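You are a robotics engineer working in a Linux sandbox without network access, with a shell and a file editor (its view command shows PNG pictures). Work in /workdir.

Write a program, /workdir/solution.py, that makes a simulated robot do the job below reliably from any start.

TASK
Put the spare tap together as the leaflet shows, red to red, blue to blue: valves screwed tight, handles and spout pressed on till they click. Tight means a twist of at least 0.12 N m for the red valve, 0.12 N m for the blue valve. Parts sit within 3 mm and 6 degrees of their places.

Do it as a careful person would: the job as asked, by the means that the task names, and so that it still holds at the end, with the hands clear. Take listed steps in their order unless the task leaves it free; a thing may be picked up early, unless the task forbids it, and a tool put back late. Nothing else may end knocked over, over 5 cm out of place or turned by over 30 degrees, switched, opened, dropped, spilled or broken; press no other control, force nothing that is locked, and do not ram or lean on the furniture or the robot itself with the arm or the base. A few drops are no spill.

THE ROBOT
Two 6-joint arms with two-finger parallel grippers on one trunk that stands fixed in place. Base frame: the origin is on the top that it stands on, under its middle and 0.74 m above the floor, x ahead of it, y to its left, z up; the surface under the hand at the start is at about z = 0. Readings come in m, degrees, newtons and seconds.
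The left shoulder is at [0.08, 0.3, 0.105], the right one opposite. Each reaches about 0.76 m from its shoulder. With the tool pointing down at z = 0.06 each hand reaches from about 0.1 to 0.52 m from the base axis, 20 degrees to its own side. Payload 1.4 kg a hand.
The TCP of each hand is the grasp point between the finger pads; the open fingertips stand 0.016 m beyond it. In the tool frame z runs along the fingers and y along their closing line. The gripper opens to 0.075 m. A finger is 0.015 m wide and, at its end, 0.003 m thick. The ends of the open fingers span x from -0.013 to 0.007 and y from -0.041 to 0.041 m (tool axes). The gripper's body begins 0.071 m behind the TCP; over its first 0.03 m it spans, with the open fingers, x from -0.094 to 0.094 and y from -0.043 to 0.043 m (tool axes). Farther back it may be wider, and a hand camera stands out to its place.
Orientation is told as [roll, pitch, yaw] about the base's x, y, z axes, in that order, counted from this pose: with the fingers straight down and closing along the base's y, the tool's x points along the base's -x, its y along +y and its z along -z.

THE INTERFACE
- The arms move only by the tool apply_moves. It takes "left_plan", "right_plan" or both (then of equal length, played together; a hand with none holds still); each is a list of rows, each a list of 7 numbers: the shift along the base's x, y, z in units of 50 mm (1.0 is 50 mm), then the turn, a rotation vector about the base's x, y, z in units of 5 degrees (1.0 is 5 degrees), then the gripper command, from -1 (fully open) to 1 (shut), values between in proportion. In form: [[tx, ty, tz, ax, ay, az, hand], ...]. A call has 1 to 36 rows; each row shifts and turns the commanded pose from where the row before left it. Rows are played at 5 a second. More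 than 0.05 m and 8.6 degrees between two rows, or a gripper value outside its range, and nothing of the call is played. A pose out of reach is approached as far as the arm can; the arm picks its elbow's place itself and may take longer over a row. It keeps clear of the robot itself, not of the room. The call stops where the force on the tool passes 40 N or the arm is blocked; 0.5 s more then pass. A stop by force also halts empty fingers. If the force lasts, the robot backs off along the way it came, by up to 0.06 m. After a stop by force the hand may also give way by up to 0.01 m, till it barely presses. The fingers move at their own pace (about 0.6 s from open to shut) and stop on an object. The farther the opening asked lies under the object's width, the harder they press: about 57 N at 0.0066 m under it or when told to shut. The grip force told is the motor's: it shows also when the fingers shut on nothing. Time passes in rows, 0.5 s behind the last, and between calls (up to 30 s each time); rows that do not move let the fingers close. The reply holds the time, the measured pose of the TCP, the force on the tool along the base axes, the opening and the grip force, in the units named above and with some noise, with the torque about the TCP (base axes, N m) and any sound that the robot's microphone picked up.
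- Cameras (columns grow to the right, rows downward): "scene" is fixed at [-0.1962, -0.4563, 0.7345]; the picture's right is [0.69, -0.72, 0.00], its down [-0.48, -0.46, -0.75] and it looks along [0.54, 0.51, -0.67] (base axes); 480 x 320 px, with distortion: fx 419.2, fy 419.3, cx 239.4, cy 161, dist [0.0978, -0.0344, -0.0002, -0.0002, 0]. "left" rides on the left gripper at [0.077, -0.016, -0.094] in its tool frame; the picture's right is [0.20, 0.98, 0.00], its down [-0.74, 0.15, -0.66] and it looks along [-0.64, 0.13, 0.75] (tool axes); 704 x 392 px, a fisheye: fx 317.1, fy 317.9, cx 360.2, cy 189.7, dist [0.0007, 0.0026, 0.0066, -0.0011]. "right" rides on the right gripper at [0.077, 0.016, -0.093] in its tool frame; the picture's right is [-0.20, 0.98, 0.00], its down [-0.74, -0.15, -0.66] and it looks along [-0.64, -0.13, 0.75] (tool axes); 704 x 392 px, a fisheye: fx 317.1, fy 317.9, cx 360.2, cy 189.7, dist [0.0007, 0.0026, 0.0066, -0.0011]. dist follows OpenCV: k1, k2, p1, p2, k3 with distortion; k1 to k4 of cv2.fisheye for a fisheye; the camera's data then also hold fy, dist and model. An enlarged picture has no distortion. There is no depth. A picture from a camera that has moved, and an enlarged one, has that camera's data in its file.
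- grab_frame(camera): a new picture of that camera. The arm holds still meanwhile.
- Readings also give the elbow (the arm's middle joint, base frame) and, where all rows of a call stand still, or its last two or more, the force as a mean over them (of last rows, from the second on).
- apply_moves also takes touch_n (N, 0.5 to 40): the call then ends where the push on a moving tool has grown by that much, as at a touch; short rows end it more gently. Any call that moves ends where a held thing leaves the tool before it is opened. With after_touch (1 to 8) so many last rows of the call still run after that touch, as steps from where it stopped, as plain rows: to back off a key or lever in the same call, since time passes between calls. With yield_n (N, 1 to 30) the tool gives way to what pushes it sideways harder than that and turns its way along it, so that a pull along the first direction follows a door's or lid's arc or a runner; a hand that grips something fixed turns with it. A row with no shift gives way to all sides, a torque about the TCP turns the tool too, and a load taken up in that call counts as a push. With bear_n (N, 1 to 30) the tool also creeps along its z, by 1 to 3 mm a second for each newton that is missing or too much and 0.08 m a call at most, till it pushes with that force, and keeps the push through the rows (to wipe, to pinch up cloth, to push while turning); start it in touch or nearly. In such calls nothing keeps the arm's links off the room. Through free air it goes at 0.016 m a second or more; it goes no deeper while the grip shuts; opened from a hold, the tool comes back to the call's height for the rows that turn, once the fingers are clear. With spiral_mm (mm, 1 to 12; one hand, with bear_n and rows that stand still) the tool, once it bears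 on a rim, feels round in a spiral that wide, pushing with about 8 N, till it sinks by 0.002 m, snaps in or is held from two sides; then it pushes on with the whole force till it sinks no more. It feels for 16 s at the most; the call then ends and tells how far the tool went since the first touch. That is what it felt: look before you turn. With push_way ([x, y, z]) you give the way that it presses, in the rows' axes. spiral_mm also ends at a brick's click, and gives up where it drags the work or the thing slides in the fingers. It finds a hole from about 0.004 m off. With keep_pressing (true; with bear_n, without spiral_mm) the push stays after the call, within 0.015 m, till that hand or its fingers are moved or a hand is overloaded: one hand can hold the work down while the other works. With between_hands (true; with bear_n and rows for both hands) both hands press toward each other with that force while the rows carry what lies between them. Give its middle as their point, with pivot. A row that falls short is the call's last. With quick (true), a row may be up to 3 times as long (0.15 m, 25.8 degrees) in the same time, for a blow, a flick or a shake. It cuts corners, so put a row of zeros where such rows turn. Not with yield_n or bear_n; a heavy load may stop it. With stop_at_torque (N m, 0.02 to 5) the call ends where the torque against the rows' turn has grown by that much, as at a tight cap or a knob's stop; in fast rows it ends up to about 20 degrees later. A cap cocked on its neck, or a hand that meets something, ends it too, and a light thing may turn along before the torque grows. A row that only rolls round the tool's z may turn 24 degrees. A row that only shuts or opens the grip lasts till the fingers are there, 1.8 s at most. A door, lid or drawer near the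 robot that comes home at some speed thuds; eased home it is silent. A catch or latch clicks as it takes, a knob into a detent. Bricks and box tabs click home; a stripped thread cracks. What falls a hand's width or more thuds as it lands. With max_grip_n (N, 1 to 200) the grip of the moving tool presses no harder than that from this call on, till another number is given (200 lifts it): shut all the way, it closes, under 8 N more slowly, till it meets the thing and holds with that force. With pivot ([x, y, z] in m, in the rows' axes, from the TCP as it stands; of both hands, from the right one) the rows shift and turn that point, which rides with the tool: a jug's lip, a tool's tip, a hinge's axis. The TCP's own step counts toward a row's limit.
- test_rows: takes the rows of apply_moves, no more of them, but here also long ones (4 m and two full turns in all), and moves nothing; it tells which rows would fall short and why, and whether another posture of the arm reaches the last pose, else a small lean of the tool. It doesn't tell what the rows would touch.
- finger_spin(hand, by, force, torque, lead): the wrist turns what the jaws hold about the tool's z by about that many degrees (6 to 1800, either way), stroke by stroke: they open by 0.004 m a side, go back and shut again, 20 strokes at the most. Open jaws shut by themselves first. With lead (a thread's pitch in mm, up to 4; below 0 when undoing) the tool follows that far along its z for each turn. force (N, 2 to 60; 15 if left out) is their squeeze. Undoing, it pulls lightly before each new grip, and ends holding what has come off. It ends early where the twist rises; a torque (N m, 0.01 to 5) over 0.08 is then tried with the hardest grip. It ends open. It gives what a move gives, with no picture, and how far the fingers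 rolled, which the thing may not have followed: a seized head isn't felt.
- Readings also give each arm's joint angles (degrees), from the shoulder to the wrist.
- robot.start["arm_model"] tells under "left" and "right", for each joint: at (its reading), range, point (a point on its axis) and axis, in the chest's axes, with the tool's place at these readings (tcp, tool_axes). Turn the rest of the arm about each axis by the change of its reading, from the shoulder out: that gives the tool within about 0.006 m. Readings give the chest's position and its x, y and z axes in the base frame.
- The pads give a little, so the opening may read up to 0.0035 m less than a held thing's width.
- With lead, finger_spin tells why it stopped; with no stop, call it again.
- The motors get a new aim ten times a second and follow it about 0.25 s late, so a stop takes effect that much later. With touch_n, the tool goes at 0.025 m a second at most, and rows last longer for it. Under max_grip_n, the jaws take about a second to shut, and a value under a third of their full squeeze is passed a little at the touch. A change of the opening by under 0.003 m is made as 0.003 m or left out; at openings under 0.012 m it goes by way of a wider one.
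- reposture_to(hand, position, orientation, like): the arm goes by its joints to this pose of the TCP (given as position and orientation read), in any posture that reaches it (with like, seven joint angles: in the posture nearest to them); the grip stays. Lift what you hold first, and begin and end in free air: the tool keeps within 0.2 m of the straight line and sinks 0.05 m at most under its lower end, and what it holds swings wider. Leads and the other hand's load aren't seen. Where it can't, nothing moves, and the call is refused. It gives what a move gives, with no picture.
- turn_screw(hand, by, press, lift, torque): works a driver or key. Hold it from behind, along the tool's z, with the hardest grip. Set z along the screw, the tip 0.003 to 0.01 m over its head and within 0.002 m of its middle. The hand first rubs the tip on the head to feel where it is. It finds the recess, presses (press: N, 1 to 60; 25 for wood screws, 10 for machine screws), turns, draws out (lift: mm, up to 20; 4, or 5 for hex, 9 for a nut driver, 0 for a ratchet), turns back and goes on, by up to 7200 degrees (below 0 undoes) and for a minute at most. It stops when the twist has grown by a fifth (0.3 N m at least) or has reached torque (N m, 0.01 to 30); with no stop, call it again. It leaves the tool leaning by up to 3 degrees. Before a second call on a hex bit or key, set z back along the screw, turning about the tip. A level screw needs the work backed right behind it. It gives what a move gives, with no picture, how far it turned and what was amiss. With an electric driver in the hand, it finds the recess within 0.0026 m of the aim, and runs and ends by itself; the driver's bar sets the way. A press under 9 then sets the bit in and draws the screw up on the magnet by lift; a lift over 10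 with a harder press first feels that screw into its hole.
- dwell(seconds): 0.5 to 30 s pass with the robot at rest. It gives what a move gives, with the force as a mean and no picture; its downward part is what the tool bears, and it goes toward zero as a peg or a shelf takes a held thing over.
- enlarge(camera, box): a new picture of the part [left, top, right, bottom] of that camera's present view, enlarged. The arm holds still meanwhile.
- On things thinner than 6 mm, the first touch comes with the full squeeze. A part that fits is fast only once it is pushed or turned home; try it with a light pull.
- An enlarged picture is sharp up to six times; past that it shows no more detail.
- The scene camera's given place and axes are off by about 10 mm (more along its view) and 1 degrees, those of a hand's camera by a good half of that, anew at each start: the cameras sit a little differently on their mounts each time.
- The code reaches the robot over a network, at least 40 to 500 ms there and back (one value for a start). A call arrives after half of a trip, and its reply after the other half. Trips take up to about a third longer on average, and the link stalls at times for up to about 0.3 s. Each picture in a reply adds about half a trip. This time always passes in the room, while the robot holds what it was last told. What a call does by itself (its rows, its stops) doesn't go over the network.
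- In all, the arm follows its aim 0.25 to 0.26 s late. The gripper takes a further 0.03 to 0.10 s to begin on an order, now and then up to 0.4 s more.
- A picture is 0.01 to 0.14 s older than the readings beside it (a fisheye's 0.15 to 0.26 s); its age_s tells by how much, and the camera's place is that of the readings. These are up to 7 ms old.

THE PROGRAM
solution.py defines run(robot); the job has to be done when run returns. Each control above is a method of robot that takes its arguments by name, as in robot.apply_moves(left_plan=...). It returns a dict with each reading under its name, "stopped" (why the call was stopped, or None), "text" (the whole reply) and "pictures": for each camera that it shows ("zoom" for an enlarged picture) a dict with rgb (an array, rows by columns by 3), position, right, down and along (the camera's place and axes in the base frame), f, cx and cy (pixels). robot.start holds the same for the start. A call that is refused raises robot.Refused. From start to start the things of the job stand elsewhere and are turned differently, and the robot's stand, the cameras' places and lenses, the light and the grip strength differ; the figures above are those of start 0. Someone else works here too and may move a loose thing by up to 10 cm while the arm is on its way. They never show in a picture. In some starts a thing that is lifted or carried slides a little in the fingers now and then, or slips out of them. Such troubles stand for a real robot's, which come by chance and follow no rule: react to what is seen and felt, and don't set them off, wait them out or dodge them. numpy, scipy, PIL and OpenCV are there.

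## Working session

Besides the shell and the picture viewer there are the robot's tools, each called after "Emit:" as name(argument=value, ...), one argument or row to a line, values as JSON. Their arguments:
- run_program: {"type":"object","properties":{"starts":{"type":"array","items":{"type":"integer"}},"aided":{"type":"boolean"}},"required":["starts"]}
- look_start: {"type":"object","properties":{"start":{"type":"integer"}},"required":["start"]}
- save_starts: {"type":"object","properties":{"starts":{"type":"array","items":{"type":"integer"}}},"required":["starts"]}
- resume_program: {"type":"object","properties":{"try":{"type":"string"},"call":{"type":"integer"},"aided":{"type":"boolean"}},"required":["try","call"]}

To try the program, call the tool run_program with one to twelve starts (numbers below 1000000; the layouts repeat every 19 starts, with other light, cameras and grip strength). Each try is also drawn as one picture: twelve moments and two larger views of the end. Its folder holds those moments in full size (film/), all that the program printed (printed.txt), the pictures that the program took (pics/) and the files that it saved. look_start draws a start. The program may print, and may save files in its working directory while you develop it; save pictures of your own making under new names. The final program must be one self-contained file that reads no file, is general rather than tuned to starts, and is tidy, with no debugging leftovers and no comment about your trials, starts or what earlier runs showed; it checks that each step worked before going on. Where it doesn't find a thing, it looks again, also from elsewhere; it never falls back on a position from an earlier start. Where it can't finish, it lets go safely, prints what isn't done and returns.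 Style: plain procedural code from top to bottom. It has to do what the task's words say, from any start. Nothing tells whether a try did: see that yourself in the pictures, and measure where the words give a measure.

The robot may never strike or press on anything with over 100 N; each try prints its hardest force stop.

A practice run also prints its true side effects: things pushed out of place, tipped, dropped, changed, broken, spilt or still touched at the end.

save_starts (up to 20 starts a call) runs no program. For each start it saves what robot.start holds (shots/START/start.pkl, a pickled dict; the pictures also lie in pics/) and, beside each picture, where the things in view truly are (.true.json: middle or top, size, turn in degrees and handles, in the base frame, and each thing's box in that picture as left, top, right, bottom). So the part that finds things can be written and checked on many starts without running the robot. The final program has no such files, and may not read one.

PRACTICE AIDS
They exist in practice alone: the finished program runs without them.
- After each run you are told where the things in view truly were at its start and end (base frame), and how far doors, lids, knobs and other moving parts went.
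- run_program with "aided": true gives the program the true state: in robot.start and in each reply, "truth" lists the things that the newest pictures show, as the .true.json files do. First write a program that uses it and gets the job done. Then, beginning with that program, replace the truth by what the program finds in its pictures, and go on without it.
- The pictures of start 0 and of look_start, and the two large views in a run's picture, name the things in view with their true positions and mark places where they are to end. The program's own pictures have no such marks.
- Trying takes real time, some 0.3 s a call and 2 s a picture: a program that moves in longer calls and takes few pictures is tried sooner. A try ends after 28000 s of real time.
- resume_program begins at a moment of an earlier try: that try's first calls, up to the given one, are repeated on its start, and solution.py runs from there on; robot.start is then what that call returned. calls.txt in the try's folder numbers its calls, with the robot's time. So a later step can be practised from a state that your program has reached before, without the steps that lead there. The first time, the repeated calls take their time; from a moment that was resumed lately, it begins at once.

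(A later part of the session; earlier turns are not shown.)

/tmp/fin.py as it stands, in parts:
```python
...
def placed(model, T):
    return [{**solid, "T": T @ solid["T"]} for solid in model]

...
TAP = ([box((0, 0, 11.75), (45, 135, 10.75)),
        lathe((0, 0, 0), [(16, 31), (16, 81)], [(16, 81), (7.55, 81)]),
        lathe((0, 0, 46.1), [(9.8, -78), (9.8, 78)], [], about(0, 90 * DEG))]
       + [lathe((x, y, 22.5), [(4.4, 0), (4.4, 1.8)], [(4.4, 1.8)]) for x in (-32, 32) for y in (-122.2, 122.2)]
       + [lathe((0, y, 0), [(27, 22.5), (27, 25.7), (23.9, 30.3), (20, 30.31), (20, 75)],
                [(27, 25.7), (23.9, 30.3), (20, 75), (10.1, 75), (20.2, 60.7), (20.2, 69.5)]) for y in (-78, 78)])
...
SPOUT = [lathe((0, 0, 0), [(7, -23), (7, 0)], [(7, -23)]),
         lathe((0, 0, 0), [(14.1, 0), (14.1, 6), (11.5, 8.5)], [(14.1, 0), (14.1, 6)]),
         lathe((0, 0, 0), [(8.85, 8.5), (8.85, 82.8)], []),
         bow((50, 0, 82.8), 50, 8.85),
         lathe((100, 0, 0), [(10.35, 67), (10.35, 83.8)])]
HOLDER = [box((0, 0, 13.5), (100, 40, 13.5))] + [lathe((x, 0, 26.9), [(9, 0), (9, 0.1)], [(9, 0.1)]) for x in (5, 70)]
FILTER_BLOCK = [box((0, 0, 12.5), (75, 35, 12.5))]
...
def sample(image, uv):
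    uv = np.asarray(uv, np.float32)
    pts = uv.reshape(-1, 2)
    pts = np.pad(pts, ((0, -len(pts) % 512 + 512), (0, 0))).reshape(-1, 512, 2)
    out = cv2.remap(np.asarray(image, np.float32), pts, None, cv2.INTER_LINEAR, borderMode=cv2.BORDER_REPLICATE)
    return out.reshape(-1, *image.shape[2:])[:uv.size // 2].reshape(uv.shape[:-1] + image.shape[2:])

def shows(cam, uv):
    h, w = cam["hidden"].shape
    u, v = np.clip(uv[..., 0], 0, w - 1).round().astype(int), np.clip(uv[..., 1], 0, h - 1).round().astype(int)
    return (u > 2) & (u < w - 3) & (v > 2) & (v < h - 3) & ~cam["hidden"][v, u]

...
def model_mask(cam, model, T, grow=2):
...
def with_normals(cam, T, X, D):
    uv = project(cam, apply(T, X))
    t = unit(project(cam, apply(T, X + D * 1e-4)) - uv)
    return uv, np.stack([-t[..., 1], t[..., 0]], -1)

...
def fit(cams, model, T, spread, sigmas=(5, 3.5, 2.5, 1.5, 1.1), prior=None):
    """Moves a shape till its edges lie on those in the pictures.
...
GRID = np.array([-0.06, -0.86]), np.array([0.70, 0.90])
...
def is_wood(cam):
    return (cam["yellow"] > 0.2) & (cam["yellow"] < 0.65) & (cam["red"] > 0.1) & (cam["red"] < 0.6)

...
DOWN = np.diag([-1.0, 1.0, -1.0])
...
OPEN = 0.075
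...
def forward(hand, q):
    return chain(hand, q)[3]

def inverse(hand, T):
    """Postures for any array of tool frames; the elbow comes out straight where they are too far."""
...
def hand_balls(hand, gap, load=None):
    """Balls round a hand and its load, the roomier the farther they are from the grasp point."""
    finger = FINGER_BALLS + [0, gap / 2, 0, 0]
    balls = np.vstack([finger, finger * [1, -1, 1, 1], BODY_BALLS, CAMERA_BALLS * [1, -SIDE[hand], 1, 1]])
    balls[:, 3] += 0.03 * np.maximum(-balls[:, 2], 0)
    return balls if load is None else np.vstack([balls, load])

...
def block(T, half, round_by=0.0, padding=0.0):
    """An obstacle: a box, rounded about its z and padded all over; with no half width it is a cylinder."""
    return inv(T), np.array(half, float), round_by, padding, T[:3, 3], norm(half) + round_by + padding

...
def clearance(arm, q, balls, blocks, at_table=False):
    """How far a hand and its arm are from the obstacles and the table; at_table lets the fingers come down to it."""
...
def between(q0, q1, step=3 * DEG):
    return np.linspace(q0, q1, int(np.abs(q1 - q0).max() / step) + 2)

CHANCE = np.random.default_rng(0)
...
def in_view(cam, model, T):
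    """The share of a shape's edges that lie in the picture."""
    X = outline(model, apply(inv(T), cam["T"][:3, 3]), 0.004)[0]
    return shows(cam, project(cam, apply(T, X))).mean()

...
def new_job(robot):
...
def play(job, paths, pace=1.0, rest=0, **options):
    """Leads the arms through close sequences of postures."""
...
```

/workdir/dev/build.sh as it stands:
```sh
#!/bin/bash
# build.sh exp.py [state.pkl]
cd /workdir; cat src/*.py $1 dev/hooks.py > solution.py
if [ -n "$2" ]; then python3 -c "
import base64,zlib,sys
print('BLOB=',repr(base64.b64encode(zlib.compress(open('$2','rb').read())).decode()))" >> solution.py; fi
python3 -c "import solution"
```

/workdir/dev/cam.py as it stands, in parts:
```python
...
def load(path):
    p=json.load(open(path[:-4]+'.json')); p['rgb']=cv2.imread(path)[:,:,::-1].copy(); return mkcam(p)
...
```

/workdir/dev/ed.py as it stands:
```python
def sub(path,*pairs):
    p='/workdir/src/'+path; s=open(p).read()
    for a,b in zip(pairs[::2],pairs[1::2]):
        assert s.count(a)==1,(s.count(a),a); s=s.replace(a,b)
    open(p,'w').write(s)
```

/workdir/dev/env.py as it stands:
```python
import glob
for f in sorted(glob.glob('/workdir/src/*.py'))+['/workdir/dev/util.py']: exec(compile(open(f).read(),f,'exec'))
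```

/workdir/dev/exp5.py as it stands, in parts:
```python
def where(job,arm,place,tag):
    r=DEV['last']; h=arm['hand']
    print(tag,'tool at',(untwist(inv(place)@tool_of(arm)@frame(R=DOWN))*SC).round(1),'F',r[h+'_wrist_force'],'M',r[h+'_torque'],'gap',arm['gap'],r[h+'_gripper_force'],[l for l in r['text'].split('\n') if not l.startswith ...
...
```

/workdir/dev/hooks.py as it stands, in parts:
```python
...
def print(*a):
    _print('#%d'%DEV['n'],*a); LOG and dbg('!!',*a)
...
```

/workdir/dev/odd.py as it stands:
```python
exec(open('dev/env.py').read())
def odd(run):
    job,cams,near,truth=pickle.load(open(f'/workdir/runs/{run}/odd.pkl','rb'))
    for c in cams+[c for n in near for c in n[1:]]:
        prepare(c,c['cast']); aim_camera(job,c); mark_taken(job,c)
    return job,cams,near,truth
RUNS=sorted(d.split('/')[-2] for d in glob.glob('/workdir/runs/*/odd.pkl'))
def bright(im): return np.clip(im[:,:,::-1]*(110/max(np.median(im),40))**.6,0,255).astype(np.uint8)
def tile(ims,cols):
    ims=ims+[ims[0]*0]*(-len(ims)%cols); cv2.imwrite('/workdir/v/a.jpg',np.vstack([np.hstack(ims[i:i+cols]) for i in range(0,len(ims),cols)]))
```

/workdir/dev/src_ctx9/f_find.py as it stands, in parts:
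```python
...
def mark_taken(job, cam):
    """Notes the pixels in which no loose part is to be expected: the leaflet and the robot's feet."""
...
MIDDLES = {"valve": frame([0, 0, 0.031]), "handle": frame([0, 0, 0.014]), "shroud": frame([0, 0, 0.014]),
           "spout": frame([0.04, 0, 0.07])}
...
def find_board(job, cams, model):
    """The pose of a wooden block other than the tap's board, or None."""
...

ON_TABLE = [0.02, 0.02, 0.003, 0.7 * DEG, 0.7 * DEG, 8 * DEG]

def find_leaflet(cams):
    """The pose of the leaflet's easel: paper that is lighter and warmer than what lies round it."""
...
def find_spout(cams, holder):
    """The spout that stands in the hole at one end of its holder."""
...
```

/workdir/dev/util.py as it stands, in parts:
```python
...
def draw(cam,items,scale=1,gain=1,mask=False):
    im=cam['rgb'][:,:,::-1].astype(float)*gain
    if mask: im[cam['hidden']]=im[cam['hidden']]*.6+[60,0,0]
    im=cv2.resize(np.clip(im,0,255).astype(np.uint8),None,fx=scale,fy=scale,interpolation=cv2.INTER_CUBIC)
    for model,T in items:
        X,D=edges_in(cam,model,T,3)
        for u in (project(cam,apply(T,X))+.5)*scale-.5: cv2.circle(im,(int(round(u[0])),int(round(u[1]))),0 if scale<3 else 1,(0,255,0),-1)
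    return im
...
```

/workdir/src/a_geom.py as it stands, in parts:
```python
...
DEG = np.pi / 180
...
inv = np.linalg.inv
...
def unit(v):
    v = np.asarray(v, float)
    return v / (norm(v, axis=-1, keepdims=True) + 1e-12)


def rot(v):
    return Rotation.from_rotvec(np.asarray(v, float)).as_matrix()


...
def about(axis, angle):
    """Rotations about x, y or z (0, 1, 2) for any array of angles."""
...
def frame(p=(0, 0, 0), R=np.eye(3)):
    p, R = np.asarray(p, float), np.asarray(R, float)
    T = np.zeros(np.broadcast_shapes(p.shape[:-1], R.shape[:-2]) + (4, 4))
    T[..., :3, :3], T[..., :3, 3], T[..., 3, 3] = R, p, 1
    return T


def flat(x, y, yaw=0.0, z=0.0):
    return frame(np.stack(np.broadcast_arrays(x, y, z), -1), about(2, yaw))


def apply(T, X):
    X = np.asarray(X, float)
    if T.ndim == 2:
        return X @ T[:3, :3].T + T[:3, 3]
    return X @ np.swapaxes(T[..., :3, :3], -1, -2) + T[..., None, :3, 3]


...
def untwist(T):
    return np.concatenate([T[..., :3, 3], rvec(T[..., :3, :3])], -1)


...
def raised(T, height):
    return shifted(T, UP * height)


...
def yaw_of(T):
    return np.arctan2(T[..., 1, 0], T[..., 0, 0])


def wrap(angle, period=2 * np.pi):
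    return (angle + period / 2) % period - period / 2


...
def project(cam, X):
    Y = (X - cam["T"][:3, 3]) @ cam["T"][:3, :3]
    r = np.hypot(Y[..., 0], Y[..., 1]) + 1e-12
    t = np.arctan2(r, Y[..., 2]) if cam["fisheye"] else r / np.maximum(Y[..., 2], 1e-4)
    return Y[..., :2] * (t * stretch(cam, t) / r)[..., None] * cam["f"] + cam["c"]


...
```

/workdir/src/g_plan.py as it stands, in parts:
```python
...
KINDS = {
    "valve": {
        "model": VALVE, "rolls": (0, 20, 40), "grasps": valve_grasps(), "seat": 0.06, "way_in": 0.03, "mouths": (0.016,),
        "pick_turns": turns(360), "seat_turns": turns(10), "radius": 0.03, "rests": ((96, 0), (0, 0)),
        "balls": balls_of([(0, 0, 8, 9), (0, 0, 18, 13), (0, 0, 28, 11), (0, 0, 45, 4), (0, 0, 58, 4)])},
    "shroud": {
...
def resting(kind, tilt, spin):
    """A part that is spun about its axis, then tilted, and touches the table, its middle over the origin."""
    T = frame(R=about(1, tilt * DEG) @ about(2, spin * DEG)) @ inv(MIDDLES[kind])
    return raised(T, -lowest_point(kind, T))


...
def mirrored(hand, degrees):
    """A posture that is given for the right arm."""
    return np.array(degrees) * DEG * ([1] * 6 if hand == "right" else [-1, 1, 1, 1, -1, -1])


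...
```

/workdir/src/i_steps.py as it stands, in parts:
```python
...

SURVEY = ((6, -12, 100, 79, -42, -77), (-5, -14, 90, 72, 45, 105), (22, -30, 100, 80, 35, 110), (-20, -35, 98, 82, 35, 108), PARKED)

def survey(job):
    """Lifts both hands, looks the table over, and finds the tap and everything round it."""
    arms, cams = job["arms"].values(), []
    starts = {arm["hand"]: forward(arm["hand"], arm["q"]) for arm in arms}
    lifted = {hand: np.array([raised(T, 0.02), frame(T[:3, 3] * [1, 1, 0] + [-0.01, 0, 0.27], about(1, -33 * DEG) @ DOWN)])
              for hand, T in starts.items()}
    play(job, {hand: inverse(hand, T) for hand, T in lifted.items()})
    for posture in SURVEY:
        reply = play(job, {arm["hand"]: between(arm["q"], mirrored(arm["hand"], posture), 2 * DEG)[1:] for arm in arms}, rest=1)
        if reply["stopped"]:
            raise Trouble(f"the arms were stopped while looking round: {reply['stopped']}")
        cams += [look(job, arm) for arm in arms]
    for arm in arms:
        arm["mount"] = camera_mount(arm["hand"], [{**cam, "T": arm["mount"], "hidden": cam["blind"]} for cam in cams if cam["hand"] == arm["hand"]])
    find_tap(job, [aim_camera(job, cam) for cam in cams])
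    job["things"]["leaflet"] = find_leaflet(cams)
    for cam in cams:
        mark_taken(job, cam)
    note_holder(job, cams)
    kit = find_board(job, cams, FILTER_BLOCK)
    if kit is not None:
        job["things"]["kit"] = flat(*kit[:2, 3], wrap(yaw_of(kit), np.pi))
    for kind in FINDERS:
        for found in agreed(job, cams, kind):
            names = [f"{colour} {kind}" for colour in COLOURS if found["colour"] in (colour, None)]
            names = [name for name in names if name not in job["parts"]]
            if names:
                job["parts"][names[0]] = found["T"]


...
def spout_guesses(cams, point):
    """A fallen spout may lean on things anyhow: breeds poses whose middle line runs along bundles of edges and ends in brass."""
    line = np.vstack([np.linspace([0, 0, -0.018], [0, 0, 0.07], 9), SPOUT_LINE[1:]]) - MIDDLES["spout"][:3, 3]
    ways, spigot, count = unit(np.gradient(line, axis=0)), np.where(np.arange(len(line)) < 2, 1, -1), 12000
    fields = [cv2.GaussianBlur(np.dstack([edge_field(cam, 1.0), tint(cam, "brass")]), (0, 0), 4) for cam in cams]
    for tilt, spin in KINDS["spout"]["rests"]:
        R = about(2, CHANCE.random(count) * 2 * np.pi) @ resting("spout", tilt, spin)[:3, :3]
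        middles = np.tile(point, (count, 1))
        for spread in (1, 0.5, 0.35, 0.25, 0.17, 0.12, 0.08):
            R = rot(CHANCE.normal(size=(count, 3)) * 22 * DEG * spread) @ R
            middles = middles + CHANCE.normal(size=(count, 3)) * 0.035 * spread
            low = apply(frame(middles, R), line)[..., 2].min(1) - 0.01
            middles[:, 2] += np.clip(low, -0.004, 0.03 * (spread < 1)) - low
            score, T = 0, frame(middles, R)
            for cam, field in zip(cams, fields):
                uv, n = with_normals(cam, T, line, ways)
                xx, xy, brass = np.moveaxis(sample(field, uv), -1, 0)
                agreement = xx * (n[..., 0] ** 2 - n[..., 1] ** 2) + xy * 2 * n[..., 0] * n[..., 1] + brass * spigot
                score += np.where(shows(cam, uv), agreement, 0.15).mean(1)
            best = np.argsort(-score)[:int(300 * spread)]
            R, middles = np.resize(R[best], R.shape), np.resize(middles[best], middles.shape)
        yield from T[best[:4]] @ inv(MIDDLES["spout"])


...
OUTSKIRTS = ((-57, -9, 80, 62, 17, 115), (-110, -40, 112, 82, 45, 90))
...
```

View /workdir/v/a.jpg

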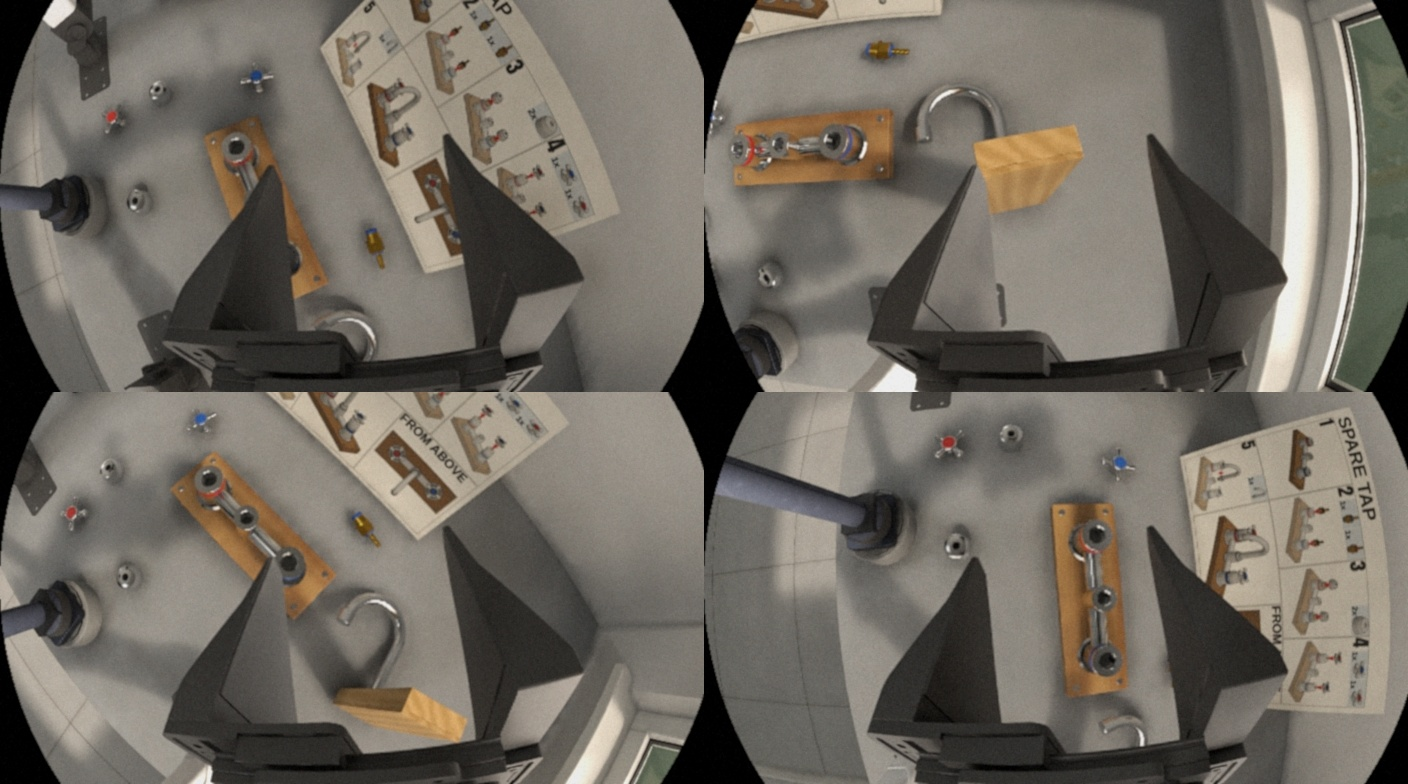

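View /workdir/runs/034_start3/pics/000_scene.png

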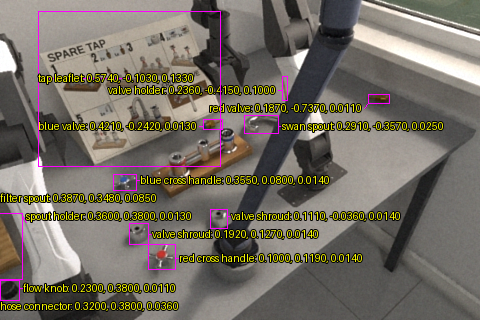

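```bash
cd /workdir; cat > /tmp/e2.py <<'EOF'
exec(open('dev/ed.py').read())
sub('f_find.py',
'''ON_TABLE = [0.02''','''def breed(poses, points, play, fitness):
    """Varies the fittest of many poses less and less, keeping the lowest of their points on the table or, by play, just off it."""
    for spread in (1, 0.5, 0.35, 0.25, 0.17, 0.12, 0.08):
        chance = CHANCE.normal(size=(2, len(poses), 3)) * spread
        poses = frame(poses[:, :3, 3] + 0.035 * chance[0], rot(22 * DEG * chance[1]) @ poses[:, :3, :3])
        low = apply(poses, points)[..., 2].min(1)
        poses[:, 2, 3] += np.clip(low, play[0], play[1] if spread < 1 else play[0]) - low
        poses = np.resize(poses[np.argsort(-fitness(poses))[:int(300 * spread)]], poses.shape)
    return poses[:4]


def find_toppled_holder(job, cams):
    """The pose of a holder that stands on an end or a side, or leans, or None: it fills the wood that nothing else accounts for."""
    half, count = HOLDER[0]["half"], 20000
    corners = half * list(product((-1, 1), repeat=3))
    filling = (half - 0.004) * list(product(np.linspace(-1, 1, 7), (-1, 0, 1), (-1, 1)))
    known = placed(TAP[:1], job["tap"]) + (placed(FILTER_BLOCK, job["things"]["kit"]) if "kit" in job["things"] else [])
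    maps = [cv2.GaussianBlur(np.where(cam["hidden"] | cam["taken"] | model_mask(cam, known, np.eye(4), 5), 0.0, is_wood(cam) * 1.5 - 0.5), (0, 0), 2)
            for cam in cams]

    def fitness(poses):
        return sum((sample(wood, uv) * shows(cam, uv)).mean(1) for cam, wood in zip(cams, maps) for uv in [project(cam, apply(poses, filling))])

    tried = []
    for R in (about(1, 90 * DEG), about(0, 90 * DEG)):
        x, y = (GRID[0] + CHANCE.random((count, 2)) * (GRID[1] - GRID[0])).T
        middle = breed(flat(x, y, CHANCE.random(count) * np.pi) @ frame(R=R), corners, (0, 0), fitness)[0]
        for flip in (np.eye(3), *(about(axis, np.pi) for axis in range(3))):
            T = middle @ frame(R=flip) @ inv(HOLDER[0]["T"])
            views = [cam for cam in cams if in_view(cam, HOLDER, T) > 0.4]
            if views:
                tried.append(fit(views, HOLDER, T, [0.01] * 3 + [5 * DEG] * 3, (7, 5, 3.5, 2.5))[1::-1])
    dbg("toppled", [round(q, 2) for q, _ in tried])
    quality, T = max(tried, key=lambda pair: pair[0], default=(0, None))
    return T if quality > 0.5 else None


ON_TABLE = [0.02''')
sub('i_steps.py',
'''        R = about(2, CHANCE.random(count) * 2 * np.pi) @ resting("spout", tilt, spin)[:3, :3]
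        middles = np.tile(point, (count, 1))
        for spread in (1, 0.5, 0.35, 0.25, 0.17, 0.12, 0.08):
            R = rot(CHANCE.normal(size=(count, 3)) * 22 * DEG * spread) @ R
            middles = middles + CHANCE.normal(size=(count, 3)) * 0.035 * spread
            low = apply(frame(middles, R), line)[..., 2].min(1) - 0.01
            middles[:, 2] += np.clip(low, -0.004, 0.03 * (spread < 1)) - low
            score, T = 0, frame(middles, R)
            for cam, field in zip(cams, fields):
                uv, n = with_normals(cam, T, line, ways)
                xx, xy, brass = np.moveaxis(sample(field, uv), -1, 0)
                agreement = xx * (n[..., 0] ** 2 - n[..., 1] ** 2) + xy * 2 * n[..., 0] * n[..., 1] + brass * spigot
                score += np.where(shows(cam, uv), agreement, 0.15).mean(1)
            best = np.argsort(-score)[:int(300 * spread)]
            R, middles = np.resize(R[best], R.shape), np.resize(middles[best], middles.shape)
        yield from T[best[:4]] @ inv(MIDDLES["spout"])
''','''        poses = frame(point, about(2, CHANCE.random(12000) * 2 * np.pi) @ resting("spout", tilt, spin)[:3, :3])
        yield from breed(poses, line, (0.006, 0.04), fitness) @ inv(MIDDLES["spout"])
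''',
'''    ways, spigot, count = unit(np.gradient(line, axis=0)), np.where(np.arange(len(line)) < 2, 1, -1), 12000
''','''    ways, spigot = unit(np.gradient(line, axis=0)), np.where(np.arange(len(line)) < 2, 1, -1)
''',
'''for cam in cams]
    for tilt, spin in KINDS["spout"]["rests"]:''','''for cam in cams]

    def fitness(poses):
        score = 0
        for cam, field in zip(cams, fields):
            uv, n = with_normals(cam, poses, line, ways)
            xx, xy, brass = np.moveaxis(sample(field, uv), -1, 0)
            agreement = xx * (n[..., 0] ** 2 - n[..., 1] ** 2) + xy * 2 * n[..., 0] * n[..., 1] + brass * spigot
            score += np.where(shows(cam, uv), agreement, 0.15).mean(1)
        return score

    for tilt, spin in KINDS["spout"]["rests"]:''')
EOF
python3 /tmp/e2.py; cat > dev/t45.py <<'EOF'
exec(open('dev/odd.py').read())
for s in map(int,sys.argv[1:]):
    job,cams,tr=survey(s); job['things']=th={}; job['parts']={}
    th['leaflet']=find_leaflet(cams)
    for c in cams: mark_taken(job,c)
    print(s,'flat holder',find_board(job,cams,HOLDER) is not None)
    T=find_board(job,cams,FILTER_BLOCK); print('kit',None if T is None else T[:3,3]); th['kit']=flat(*T[:2,3],wrap(yaw_of(T),np.pi))
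    t0=time.time(); H=find_toppled_holder(job,cams); print(time.time()-t0,H)
    if H is not None:
        print('mid',(H@HOLDER[0]['T'])[:3,3]*1e3)
        for F in (H,H@frame([0,0,.027],about(0,np.pi))):
            S,q=find_spout(cams,F); print(q,untwist(inv(F)@S)*SC)
            if q>.4: S0=S
        tile([draw(c,[(HOLDER,H),(SPOUT,S0)]) for c in cams if in_view(c,HOLDER,H)>.3],2)
        pickle.dump((H,S0),open('v/l3.pkl','wb'))
EOF
python3 dev/t45.py 3
```

```text
3 flat holder False
kit [0.34 0.39 0.  ]
toppled [0.39, 0.45, 0.45, 0.41, 0.39, 0.45, 0.45, 0.41]
7.4439544677734375 None
```

View /workdir/v/a.jpg

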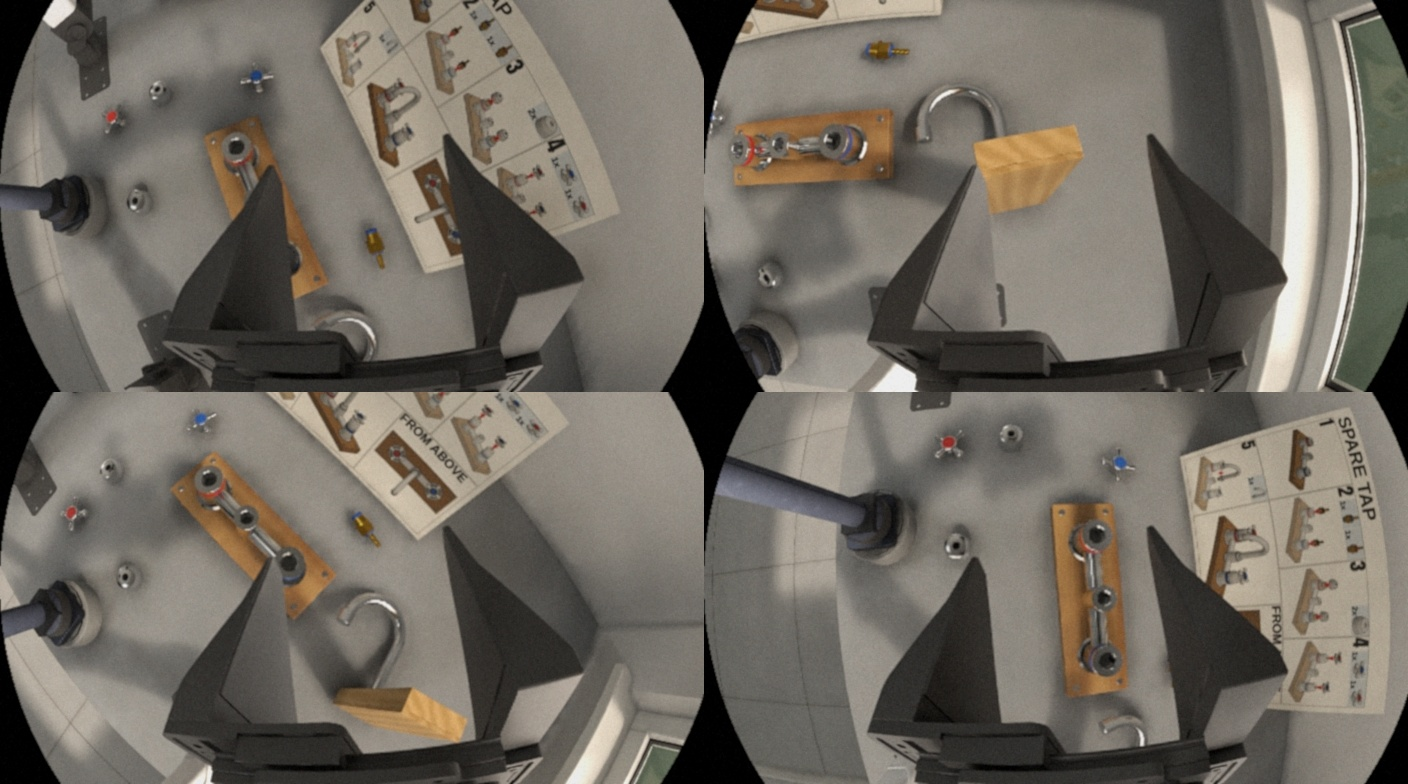

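```bash
cd /workdir; sed -i 's/    return T if quality > 0.5 else None/    return T if quality > 0.35 else None/' src/f_find.py; python3 dev/t45.py 3
```

```text
3 flat holder False
kit [0.34 0.39 0.  ]
toppled [0.39, 0.45, 0.45, 0.41, 0.39, 0.45, 0.45, 0.41]
6.911580562591553 [[ 0.11  0.72 -0.69  0.27]
 [-0.05 -0.69 -0.72 -0.41]
 [-0.99  0.11 -0.04  0.1 ]
 [ 0.    0.    0.    1.  ]]
mid [ 262.25 -416.02  100.79]
0.10242697487965334 [68.9  -0.2  28.55  0.01 -1.21 -4.32]
0.30641359893353287 [72.16 -1.37 26.1   0.52  0.79 73.27]Traceback (most recent call last):
  File "/workdir/dev/t45.py", line 14, in <module>
    tile([draw(c,[(HOLDER,H),(SPOUT,S0)]) for c in cams if in_view(c,HOLDER,H)>.3],2)
                                    ^^
NameError: name 'S0' is not defined
```

View /workdir/v/a.jpg

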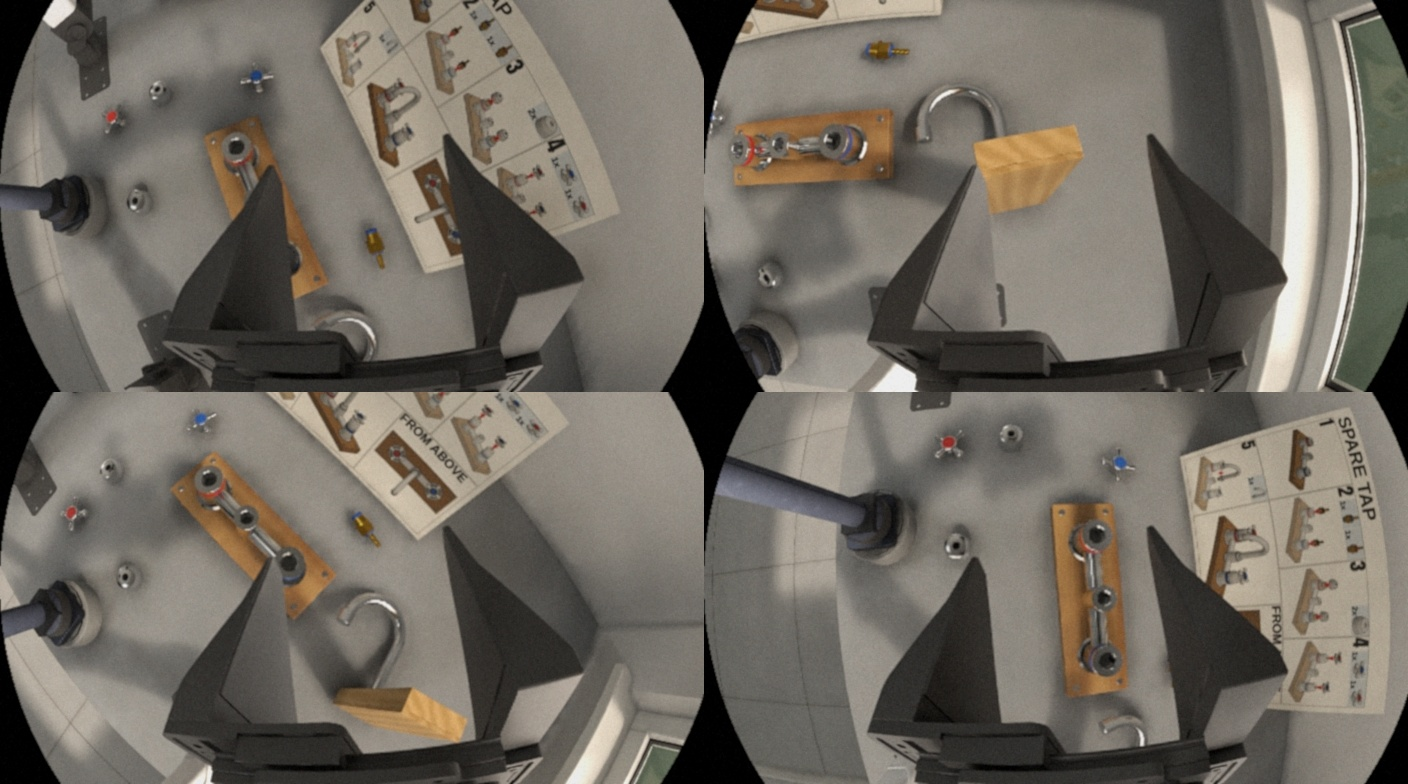

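```bash
cd /workdir; cat > dev/t46.py <<'EOF'
exec(open('dev/odd.py').read())
job,cams,tr=survey(3); job['things']=th={}; job['parts']={}
th['leaflet']=find_leaflet(cams)
for c in cams: mark_taken(job,c)
H0=flat(.236,-.415,10*DEG,.1)@frame(R=about(1,105*DEG))@frame(R=about(2,np.pi))@inv(HOLDER[0]['T'])
ims=[]
for c in cams:
    if in_view(c,HOLDER,H0)>.15:
        im=draw(c,[(HOLDER,H0)]); im[is_wood(c)&~c['hidden']]//=np.array([1,1,2],np.uint8); im[c['taken']]//=2; ims.append(im); print(c['hand'],in_view(c,HOLDER,H0),c['T'][:3,3],len(cams))
tile(ims,2)
EOF
python3 dev/t46.py
```

```text
right 0.6815476190476191 [ 0.25 -0.36  0.43] 8
```

View /workdir/v/a.jpg

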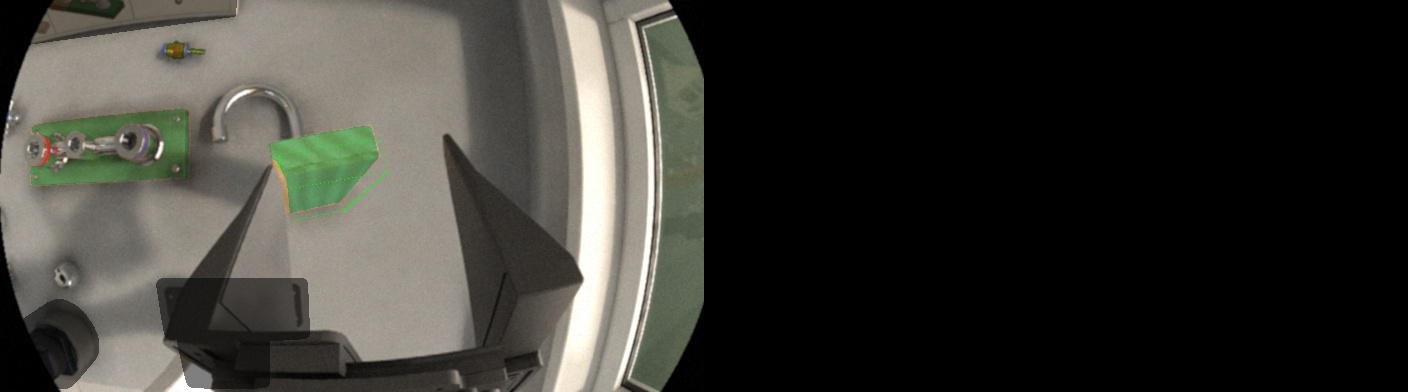

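```bash
cd /workdir; cat > /tmp/a.py <<'EOF'
exec(open('dev/odd.py').read())
for n,k,r in pickle.load(open('runs/008_start3/log.pkl','rb')):
    for t in r.get('truth') or []:
        if t['name'] in('valve holder','swan spout','red valve','blue valve'): print(n,r.get('time'),t['name'],t['centre'],t['yaw'],t['tilt'])
job,cams,tr=survey(3)
print(job['tap'][:3,3],yaw_of(job['tap'])/DEG,[a['errors'][:6]/DEG for a in job['arms'].values()])
for c in cams: print(c['hand'],c['q']/DEG)
EOF
python3 /tmp/a.py
```

```text
start 0.0 red valve [0.187, -0.737, 0.011] -68.0 100
start 0.0 blue valve [0.421, -0.242, 0.013] -97.0 93
start 0.0 swan spout [0.291, -0.357, 0.025] -34.0 101
start 0.0 valve holder [0.236, -0.415, 0.1] 10.0 105
apply_moves 1.8 red valve [0.187, -0.737, 0.011] -68.0 100
apply_moves 1.8 blue valve [0.421, -0.242, 0.013] -97.0 93
apply_moves 1.8 swan spout [0.291, -0.357, 0.025] -34.0 101
apply_moves 1.8 valve holder [0.236, -0.415, 0.1] 10.0 105
apply_moves 5.9 red valve [0.187, -0.737, 0.011] -68.0 100
apply_moves 5.9 blue valve [0.421, -0.242, 0.013] -97.0 93
apply_moves 5.9 swan spout [0.291, -0.357, 0.025] -34.0 101
apply_moves 5.9 valve holder [0.236, -0.415, 0.1] 10.0 105
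grab_frame None red valve [0.187, -0.737, 0.011] -68.0 100
grab_frame None blue valve [0.421, -0.242, 0.013] -97.0 93
grab_frame None swan spout [0.291, -0.357, 0.025] -34.0 101
grab_frame None valve holder [0.236, -0.415, 0.1] 10.0 105
grab_frame None red valve [0.187, -0.737, 0.011] -68.0 100
grab_frame None blue valve [0.421, -0.242, 0.013] -97.0 93
grab_frame None swan spout [0.291, -0.357, 0.025] -34.0 101
grab_frame None valve holder [0.236, -0.415, 0.1] 10.0 105
apply_moves 9.5 red valve [0.187, -0.737, 0.011] -68.0 100
apply_moves 9.5 blue valve [0.421, -0.242, 0.013] -97.0 93
apply_moves 9.5 swan spout [0.291, -0.357, 0.025] -34.0 101
apply_moves 9.5 valve holder [0.236, -0.415, 0.1] 10.0 105
grab_frame None red valve [0.187, -0.737, 0.011] -68.0 100
grab_frame None blue valve [0.421, -0.242, 0.013] -97.0 93
grab_frame None swan spout [0.291, -0.357, 0.025] -34.0 101
grab_frame None valve holder [0.236, -0.415, 0.1] 10.0 105
grab_frame None red valve [0.187, -0.737, 0.011] -68.0 100
grab_frame None blue valve [0.421, -0.242, 0.013] -97.0 93
grab_frame None swan spout [0.291, -0.357, 0.025] -34.0 101
grab_frame None valve holder [0.236, -0.415, 0.1] 10.0 105
apply_moves 12.6 red valve [0.187, -0.737, 0.011] -68.0 100
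apply_moves 12.6 blue valve [0.421, -0.242, 0.013] -97.0 93
apply_moves 12.6 swan spout [0.291, -0.357, 0.025] -34.0 101
apply_moves 12.6 valve holder [0.236, -0.415, 0.1] 10.0 105
grab_frame None red valve [0.187, -0.737, 0.011] -68.0 100
grab_frame None blue valve [0.421, -0.242, 0.013] -97.0 93
grab_frame None swan spout [0.291, -0.357, 0.025] -34.0 101
grab_frame None valve holder [0.236, -0.415, 0.1] 10.0 105
grab_frame None red valve [0.187, -0.737, 0.011] -68.0 100
grab_frame None blue valve [0.421, -0.242, 0.013] -97.0 93
grab_frame None swan spout [0.291, -0.357, 0.025] -34.0 101
grab_frame None valve holder [0.236, -0.415, 0.1] 10.0 105
apply_moves 15.7 red valve [0.187, -0.737, 0.011] -68.0 100
apply_moves 15.7 blue valve [0.421, -0.242, 0.013] -97.0 93
apply_moves 15.7 swan spout [0.291, -0.357, 0.025] -34.0 101
apply_moves 15.7 valve holder [0.236, -0.415, 0.1] 10.0 105
grab_frame None red valve [0.187, -0.737, 0.011] -68.0 100
grab_frame None blue valve [0.421, -0.242, 0.013] -97.0 93
grab_frame None swan spout [0.291, -0.357, 0.025] -34.0 101
grab_frame None valve holder [0.236, -0.415, 0.1] 10.0 105
grab_frame None red valve [0.187, -0.737, 0.011] -68.0 100
grab_frame None blue valve [0.421, -0.242, 0.013] -97.0 93
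grab_frame None swan spout [0.291, -0.357, 0.025] -34.0 101
grab_frame None valve holder [0.236, -0.415, 0.1] 10.0 105
[ 0.29 -0.11  0.  ] 1.7459530309908884 [array([ 0.56, -0.34,  0.36,  3.58,  2.07,  1.65]), array([ 1.  , -0.28, -1.53, -0.61, -0.12,  1.37])]
left [   4.11  -13.59   89.08   72.58  -44.09 -105.37]
right [ -5.32 -14.2   89.91  72.6   45.03 104.32]
left [  58.42  -37.99  102.87   81.61  -24.59 -110.24]
right [-57.41 -37.61 102.83  81.73  23.79 111.81]
left [  19.69  -35.54   98.71   81.76  -34.2  -109.68]
right [-18.94 -35.69  98.41  81.79  34.5  109.02]
left [ -21.9   -29.49   99.66   79.39  -35.19 -109.73]
right [ 21.17 -29.93  99.85  80.7   35.93 108.42]
```

```bash
cd /workdir; cat > /tmp/a.py <<'EOF'
exec(open('dev/odd.py').read())
job,cams,tr=survey(3)
H0=flat(.236,-.415,10*DEG,.1)@frame(R=about(1,105*DEG))@frame(R=about(2,np.pi))
b=[block(H0,HOLDER[0]['half'])]; arm=job['arms']['right']; balls=hand_balls('right',OPEN)
T=frame([.3975,-.298,.131],DOWN); q=[inverse('right',T)]+list(inverse('right',np.array([raised(T,.02),frame(T[:3,3]*[1,1,0]+[-.01,0,.27],about(1,-33*DEG)@DOWN)])))+[mirrored('right',p) for p in SURVEY+OUTSKIRTS]
for a,c in zip(q[:-1],q[1:]): print((c/DEG).round(),(clearance(arm,between(a,c),balls,b).min()*1e3).round(),(clearance(arm,c,balls,b)*1e3).round())
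EOF
python3 /tmp/a.py; cat > dev/exp12.py <<'EOF'


KEEP=[]
_look=look
def look(job,arm):
    cam=_look(job,arm); KEEP.append(cam); return cam
def run(robot):
    job=new_job(robot); survey(job)
    pickle.dump(({k:v for k,v in job.items() if k!='robot'},[{k:c[k] for k in('rgb','f','c','fisheye','dist','hand','q','slack','gap','T','tool','cast')} for c in KEEP],[],[]),open('odd.pkl','wb'))
    print({k:(T[:3,3]*1e3).round() for k,T in {**job['parts'],**job['things']}.items()})
EOF
dev/build.sh dev/exp12.py
```

```text
[ 0. 25. 67. 87.  0.  0.] 62.0 73.0
[ 0. -1. 75. 73. -0.  0.] 73.0 100.0
[  6. -12. 100.  79. -42. -77.] 39.0 43.0
[ -5. -14.  90.  72.  45. 105.] 14.0 100.0
[ 22. -30. 100.  80.  35. 110.] 100.0 100.0
[-20. -35.  98.  82.  35. 108.] 100.0 100.0
[-58. -38. 103.  82.  24. 111.] 79.0 79.0
[-57.  -9.  80.  62.  17. 115.] 79.0 100.0
[-110.  -40.  112.   82.   45.   90.] 100.0 100.0
```

```bash
cd /workdir; cat >> /tmp/a.py <<'EOF'
print()
for p in [(6,-12,100,79,-42,-77),(6,-14,96,80,-42,-77),(8,-15,95,82,-42,-77),(10,-14,96,81,-42,-77)]:
    a,c=mirrored('right',p),mirrored('right',SURVEY[1]); P=between(a,c); cl=clearance(arm,P,balls,b); T=forward('right',a)@arm['mount']
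    print(p,(cl.min()*1e3).round(),(P[cl.argmin()]/DEG).round(),T[:3,3],T[:3,2],(clearance(arm,between(q[2],a),balls,b).min()*1e3).round())
EOF
python3 /tmp/a.py | tail -4
```

```text
(6, -12, 100, 79, -42, -77) 14.0 [  4. -12.  98.  78. -28. -47.] [ 0.25 -0.41  0.37] [ 0.48 -0.01 -0.88] 39.0
(6, -14, 96, 80, -42, -77) 30.0 [  4. -14.  95.  78. -25. -41.] [ 0.24 -0.41  0.39] [ 0.56 -0.01 -0.83] 57.0
(8, -15, 95, 82, -42, -77) 34.0 [  6. -15.  94.  80. -26. -44.] [ 0.23 -0.41  0.4 ] [ 0.56  0.01 -0.83] 60.0
(10, -14, 96, 81, -42, -77) 33.0 [  8. -14.  95.  80. -28. -47.] [ 0.24 -0.4   0.39] [ 0.54  0.03 -0.84] 58.0
```

```bash
cd /workdir; sed -i 's/SURVEY = ((6, -12, 100, 79, -42, -77)/SURVEY = ((8, -14, 96, 84, -42, -77)/' src/i_steps.py; python3 /tmp/a.py | head -5; dev/build.sh dev/exp12.py
```

```text
[ 0. 25. 67. 87.  0.  0.] 62.0 73.0
[ 0. -1. 75. 73. -0.  0.] 73.0 100.0
[  8. -14.  96.  84. -42. -77.] 52.0 63.0
[ -5. -14.  90.  72.  45. 105.] 26.0 100.0
[ 22. -30. 100.  80.  35. 110.] 100.0 100.0
```

Emit:
run_program(
  starts=[3,22,41],
)

```text
start 3: the program ran to its end; ended at 24 s after 16 calls; force stops 0; side effects: none; picture: runs/035_start3/film.png
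truly, at the start (base frame, m): valve shroud middle [0.192, 0.127, 0.014], turned 67.0 degrees; valve shroud middle [0.111, -0.036, 0.014], turned 20.0 degrees; red valve middle [0.187, -0.737, 0.011], turned -68.0 degrees; red cross handle middle [0.1, 0.119, 0.014], turned -46.0 degrees; blue valve middle [0.421, -0.242, 0.013], turned -97.0 degrees; blue cross handle middle [0.355, 0.08, 0.014], turned -10.0 degrees; swan spout middle [0.291, -0.357, 0.025], turned -34.0 degrees; filter spout middle [0.387, 0.348, 0.085], turned -30.0 degrees; hose connector middle [0.32, 0.38, 0.036], turned -90.0 degrees; spout holder middle [0.36, 0.38, 0.013], turned -90.0 degrees; valve holder middle [0.236, -0.415, 0.1], turned 10.0 degrees; flow knob middle [0.23, 0.38, 0.011], turned -90.0 degrees; tap leaflet middle [0.574, -0.103, 0.133], turned -90.0 degrees; filter housing middle [0.425, 0.485, 0.051], turned -90.0 degrees; filter housing middle [0.33, 0.485, 0.051], turned -90.0 degrees; filter housing middle [0.235, 0.485, 0.051], turned -90.0 degrees
truly, at the end (base frame, m): valve shroud middle [0.192, 0.127, 0.014], turned 67.0 degrees; valve shroud middle [0.111, -0.036, 0.014], turned 20.0 degrees; red valve middle [0.187, -0.737, 0.011], turned -68.0 degrees; red cross handle middle [0.1, 0.119, 0.014], turned -46.0 degrees; blue valve middle [0.421, -0.242, 0.013], turned -97.0 degrees; blue cross handle middle [0.355, 0.08, 0.014], turned -10.0 degrees; swan spout middle [0.291, -0.357, 0.025], turned -34.0 degrees; valve holder middle [0.236, -0.415, 0.1], turned 10.0 degrees; filter spout middle [0.387, 0.348, 0.085], turned -30.0 degrees; filter housing middle [0.235, 0.485, 0.051], turned -90.0 degrees; filter housing middle [0.33, 0.485, 0.051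], turned -90.0 degrees; hose connector middle [0.32, 0.38, 0.036], turned -90.0 degrees; flow knob middle [0.23, 0.38, 0.011], turned -90.0 degrees; spout holder middle [0.36, 0.38, 0.013], turned -90.0 degrees; filter housing middle [0.425, 0.485, 0.051], turned -90.0 degrees
#16 {'blue valve': array([ 421., -197.,   15.]), 'red handle': array([ 88., 123.,  -0.]), 'blue handle': array([345.,  93.,   0.]), 'red shroud': array([181., 134.,   0.]), 'blue shroud': array([106., -32.,  -0.]), 'leaflet': array([473., -85.,   0.]), 'kit': array([335., 396.,   0.])}

start 22: the program ran to its end; ended at 18 s after 16 calls; force stops 0; side effects: none; picture: runs/035_start22/film.png
truly, at the start (base frame, m): valve shroud middle [0.192, 0.127, 0.014], turned 67.0 degrees; valve shroud middle [0.111, -0.036, 0.014], turned 20.0 degrees; red valve middle [0.187, -0.737, 0.011], turned -68.0 degrees; red cross handle middle [0.1, 0.119, 0.014], turned -46.0 degrees; blue valve middle [0.421, -0.242, 0.013], turned -97.0 degrees; blue cross handle middle [0.355, 0.08, 0.014], turned -10.0 degrees; swan spout middle [0.291, -0.357, 0.025], turned -34.0 degrees; filter spout middle [0.387, 0.348, 0.085], turned -30.0 degrees; hose connector middle [0.32, 0.38, 0.036], turned -90.0 degrees; spout holder middle [0.36, 0.38, 0.013], turned -90.0 degrees; valve holder middle [0.236, -0.415, 0.1], turned 10.0 degrees; flow knob middle [0.23, 0.38, 0.011], turned -90.0 degrees; tap leaflet middle [0.574, -0.103, 0.133], turned -90.0 degrees; filter housing middle [0.425, 0.485, 0.051], turned -90.0 degrees; filter housing middle [0.33, 0.485, 0.051], turned -90.0 degrees; filter housing middle [0.235, 0.485, 0.051], turned -90.0 degrees
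truly, at the end (base frame, m): valve shroud middle [0.192, 0.127, 0.014], turned 67.0 degrees; valve shroud middle [0.111, -0.036, 0.014], turned 20.0 degrees; red cross handle middle [0.1, 0.119, 0.014], turned -46.0 degrees; blue valve middle [0.421, -0.242, 0.013], turned -97.0 degrees; blue cross handle middle [0.355, 0.08, 0.014], turned -10.0 degrees; swan spout middle [0.291, -0.357, 0.025], turned -34.0 degrees; valve holder middle [0.236, -0.415, 0.1], turned 10.0 degrees; filter spout middle [0.387, 0.348, 0.085], turned -30.0 degrees; filter housing middle [0.235, 0.485, 0.051], turned -90.0 degrees; filter housing middle [0.33, 0.485, 0.051], turned -90.0 degrees; hose connector middle [0.32, 0.38, 0.036], turned -90.0 degrees; flow knob middle [0.23, 0.38, 0.011], turned -90.0 degrees; spout holder middle [0.36, 0.38, 0.013], turned -90.0 degrees; filter housing middle [0.425, 0.485, 0.051], turned -90.0 degrees
#16 {'blue valve': array([ 422., -196.,   15.]), 'blue handle': array([344.,  93.,   0.]), 'red handle': array([ 88., 122.,   0.]), 'red shroud': array([105., -32.,   0.]), 'blue shroud': array([180., 134.,   0.]), 'leaflet': array([473., -85.,   0.]), 'kit': array([336., 394.,   0.])}

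start 41: the program ran to its end; ended at 20 s after 16 calls; force stops 0; side effects: none; picture: runs/035_start41/film.png
truly, at the start (base frame, m): valve shroud middle [0.192, 0.127, 0.014], turned 67.0 degrees; valve shroud middle [0.111, -0.036, 0.014], turned 20.0 degrees; red valve middle [0.187, -0.737, 0.011], turned -68.0 degrees; red cross handle middle [0.1, 0.119, 0.014], turned -46.0 degrees; blue valve middle [0.421, -0.242, 0.013], turned -97.0 degrees; blue cross handle middle [0.355, 0.08, 0.014], turned -10.0 degrees; swan spout middle [0.291, -0.357, 0.025], turned -34.0 degrees; filter spout middle [0.387, 0.348, 0.085], turned -30.0 degrees; hose connector middle [0.32, 0.38, 0.036], turned -90.0 degrees; spout holder middle [0.36, 0.38, 0.013], turned -90.0 degrees; valve holder middle [0.236, -0.415, 0.1], turned 10.0 degrees; flow knob middle [0.23, 0.38, 0.011], turned -90.0 degrees; tap leaflet middle [0.574, -0.103, 0.133], turned -90.0 degrees; filter housing middle [0.425, 0.485, 0.051], turned -90.0 degrees; filter housing middle [0.33, 0.485, 0.051], turned -90.0 degrees; filter housing middle [0.235, 0.485, 0.051], turned -90.0 degrees
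truly, at the end (base frame, m): valve shroud middle [0.192, 0.127, 0.014], turned 67.0 degrees; valve shroud middle [0.111, -0.036, 0.014], turned 20.0 degrees; red cross handle middle [0.1, 0.119, 0.014], turned -46.0 degrees; blue valve middle [0.421, -0.242, 0.013], turned -97.0 degrees; blue cross handle middle [0.355, 0.08, 0.014], turned -10.0 degrees; swan spout middle [0.291, -0.357, 0.025], turned -34.0 degrees; valve holder middle [0.236, -0.415, 0.1], turned 10.0 degrees; filter spout middle [0.387, 0.348, 0.085], turned -30.0 degrees; filter housing middle [0.235, 0.485, 0.051], turned -90.0 degrees; filter housing middle [0.33, 0.485, 0.051], turned -90.0 degrees; hose connector middle [0.32, 0.38, 0.036], turned -90.0 degrees; flow knob middle [0.23, 0.38, 0.011], turned -90.0 degrees; spout holder middle [0.36, 0.38, 0.013], turned -90.0 degrees; filter housing middle [0.425, 0.485, 0.051], turned -90.0 degrees
#16 {'blue valve': array([ 418., -197.,   15.]), 'red handle': array([ 87., 122.,   0.]), 'blue handle': array([343.,  92.,   0.]), 'red shroud': array([105., -33.,   0.]), 'blue shroud': array([179., 134.,   0.]), 'leaflet': array([473., -85.,   0.]), 'kit': array([335., 392.,   0.])}
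```

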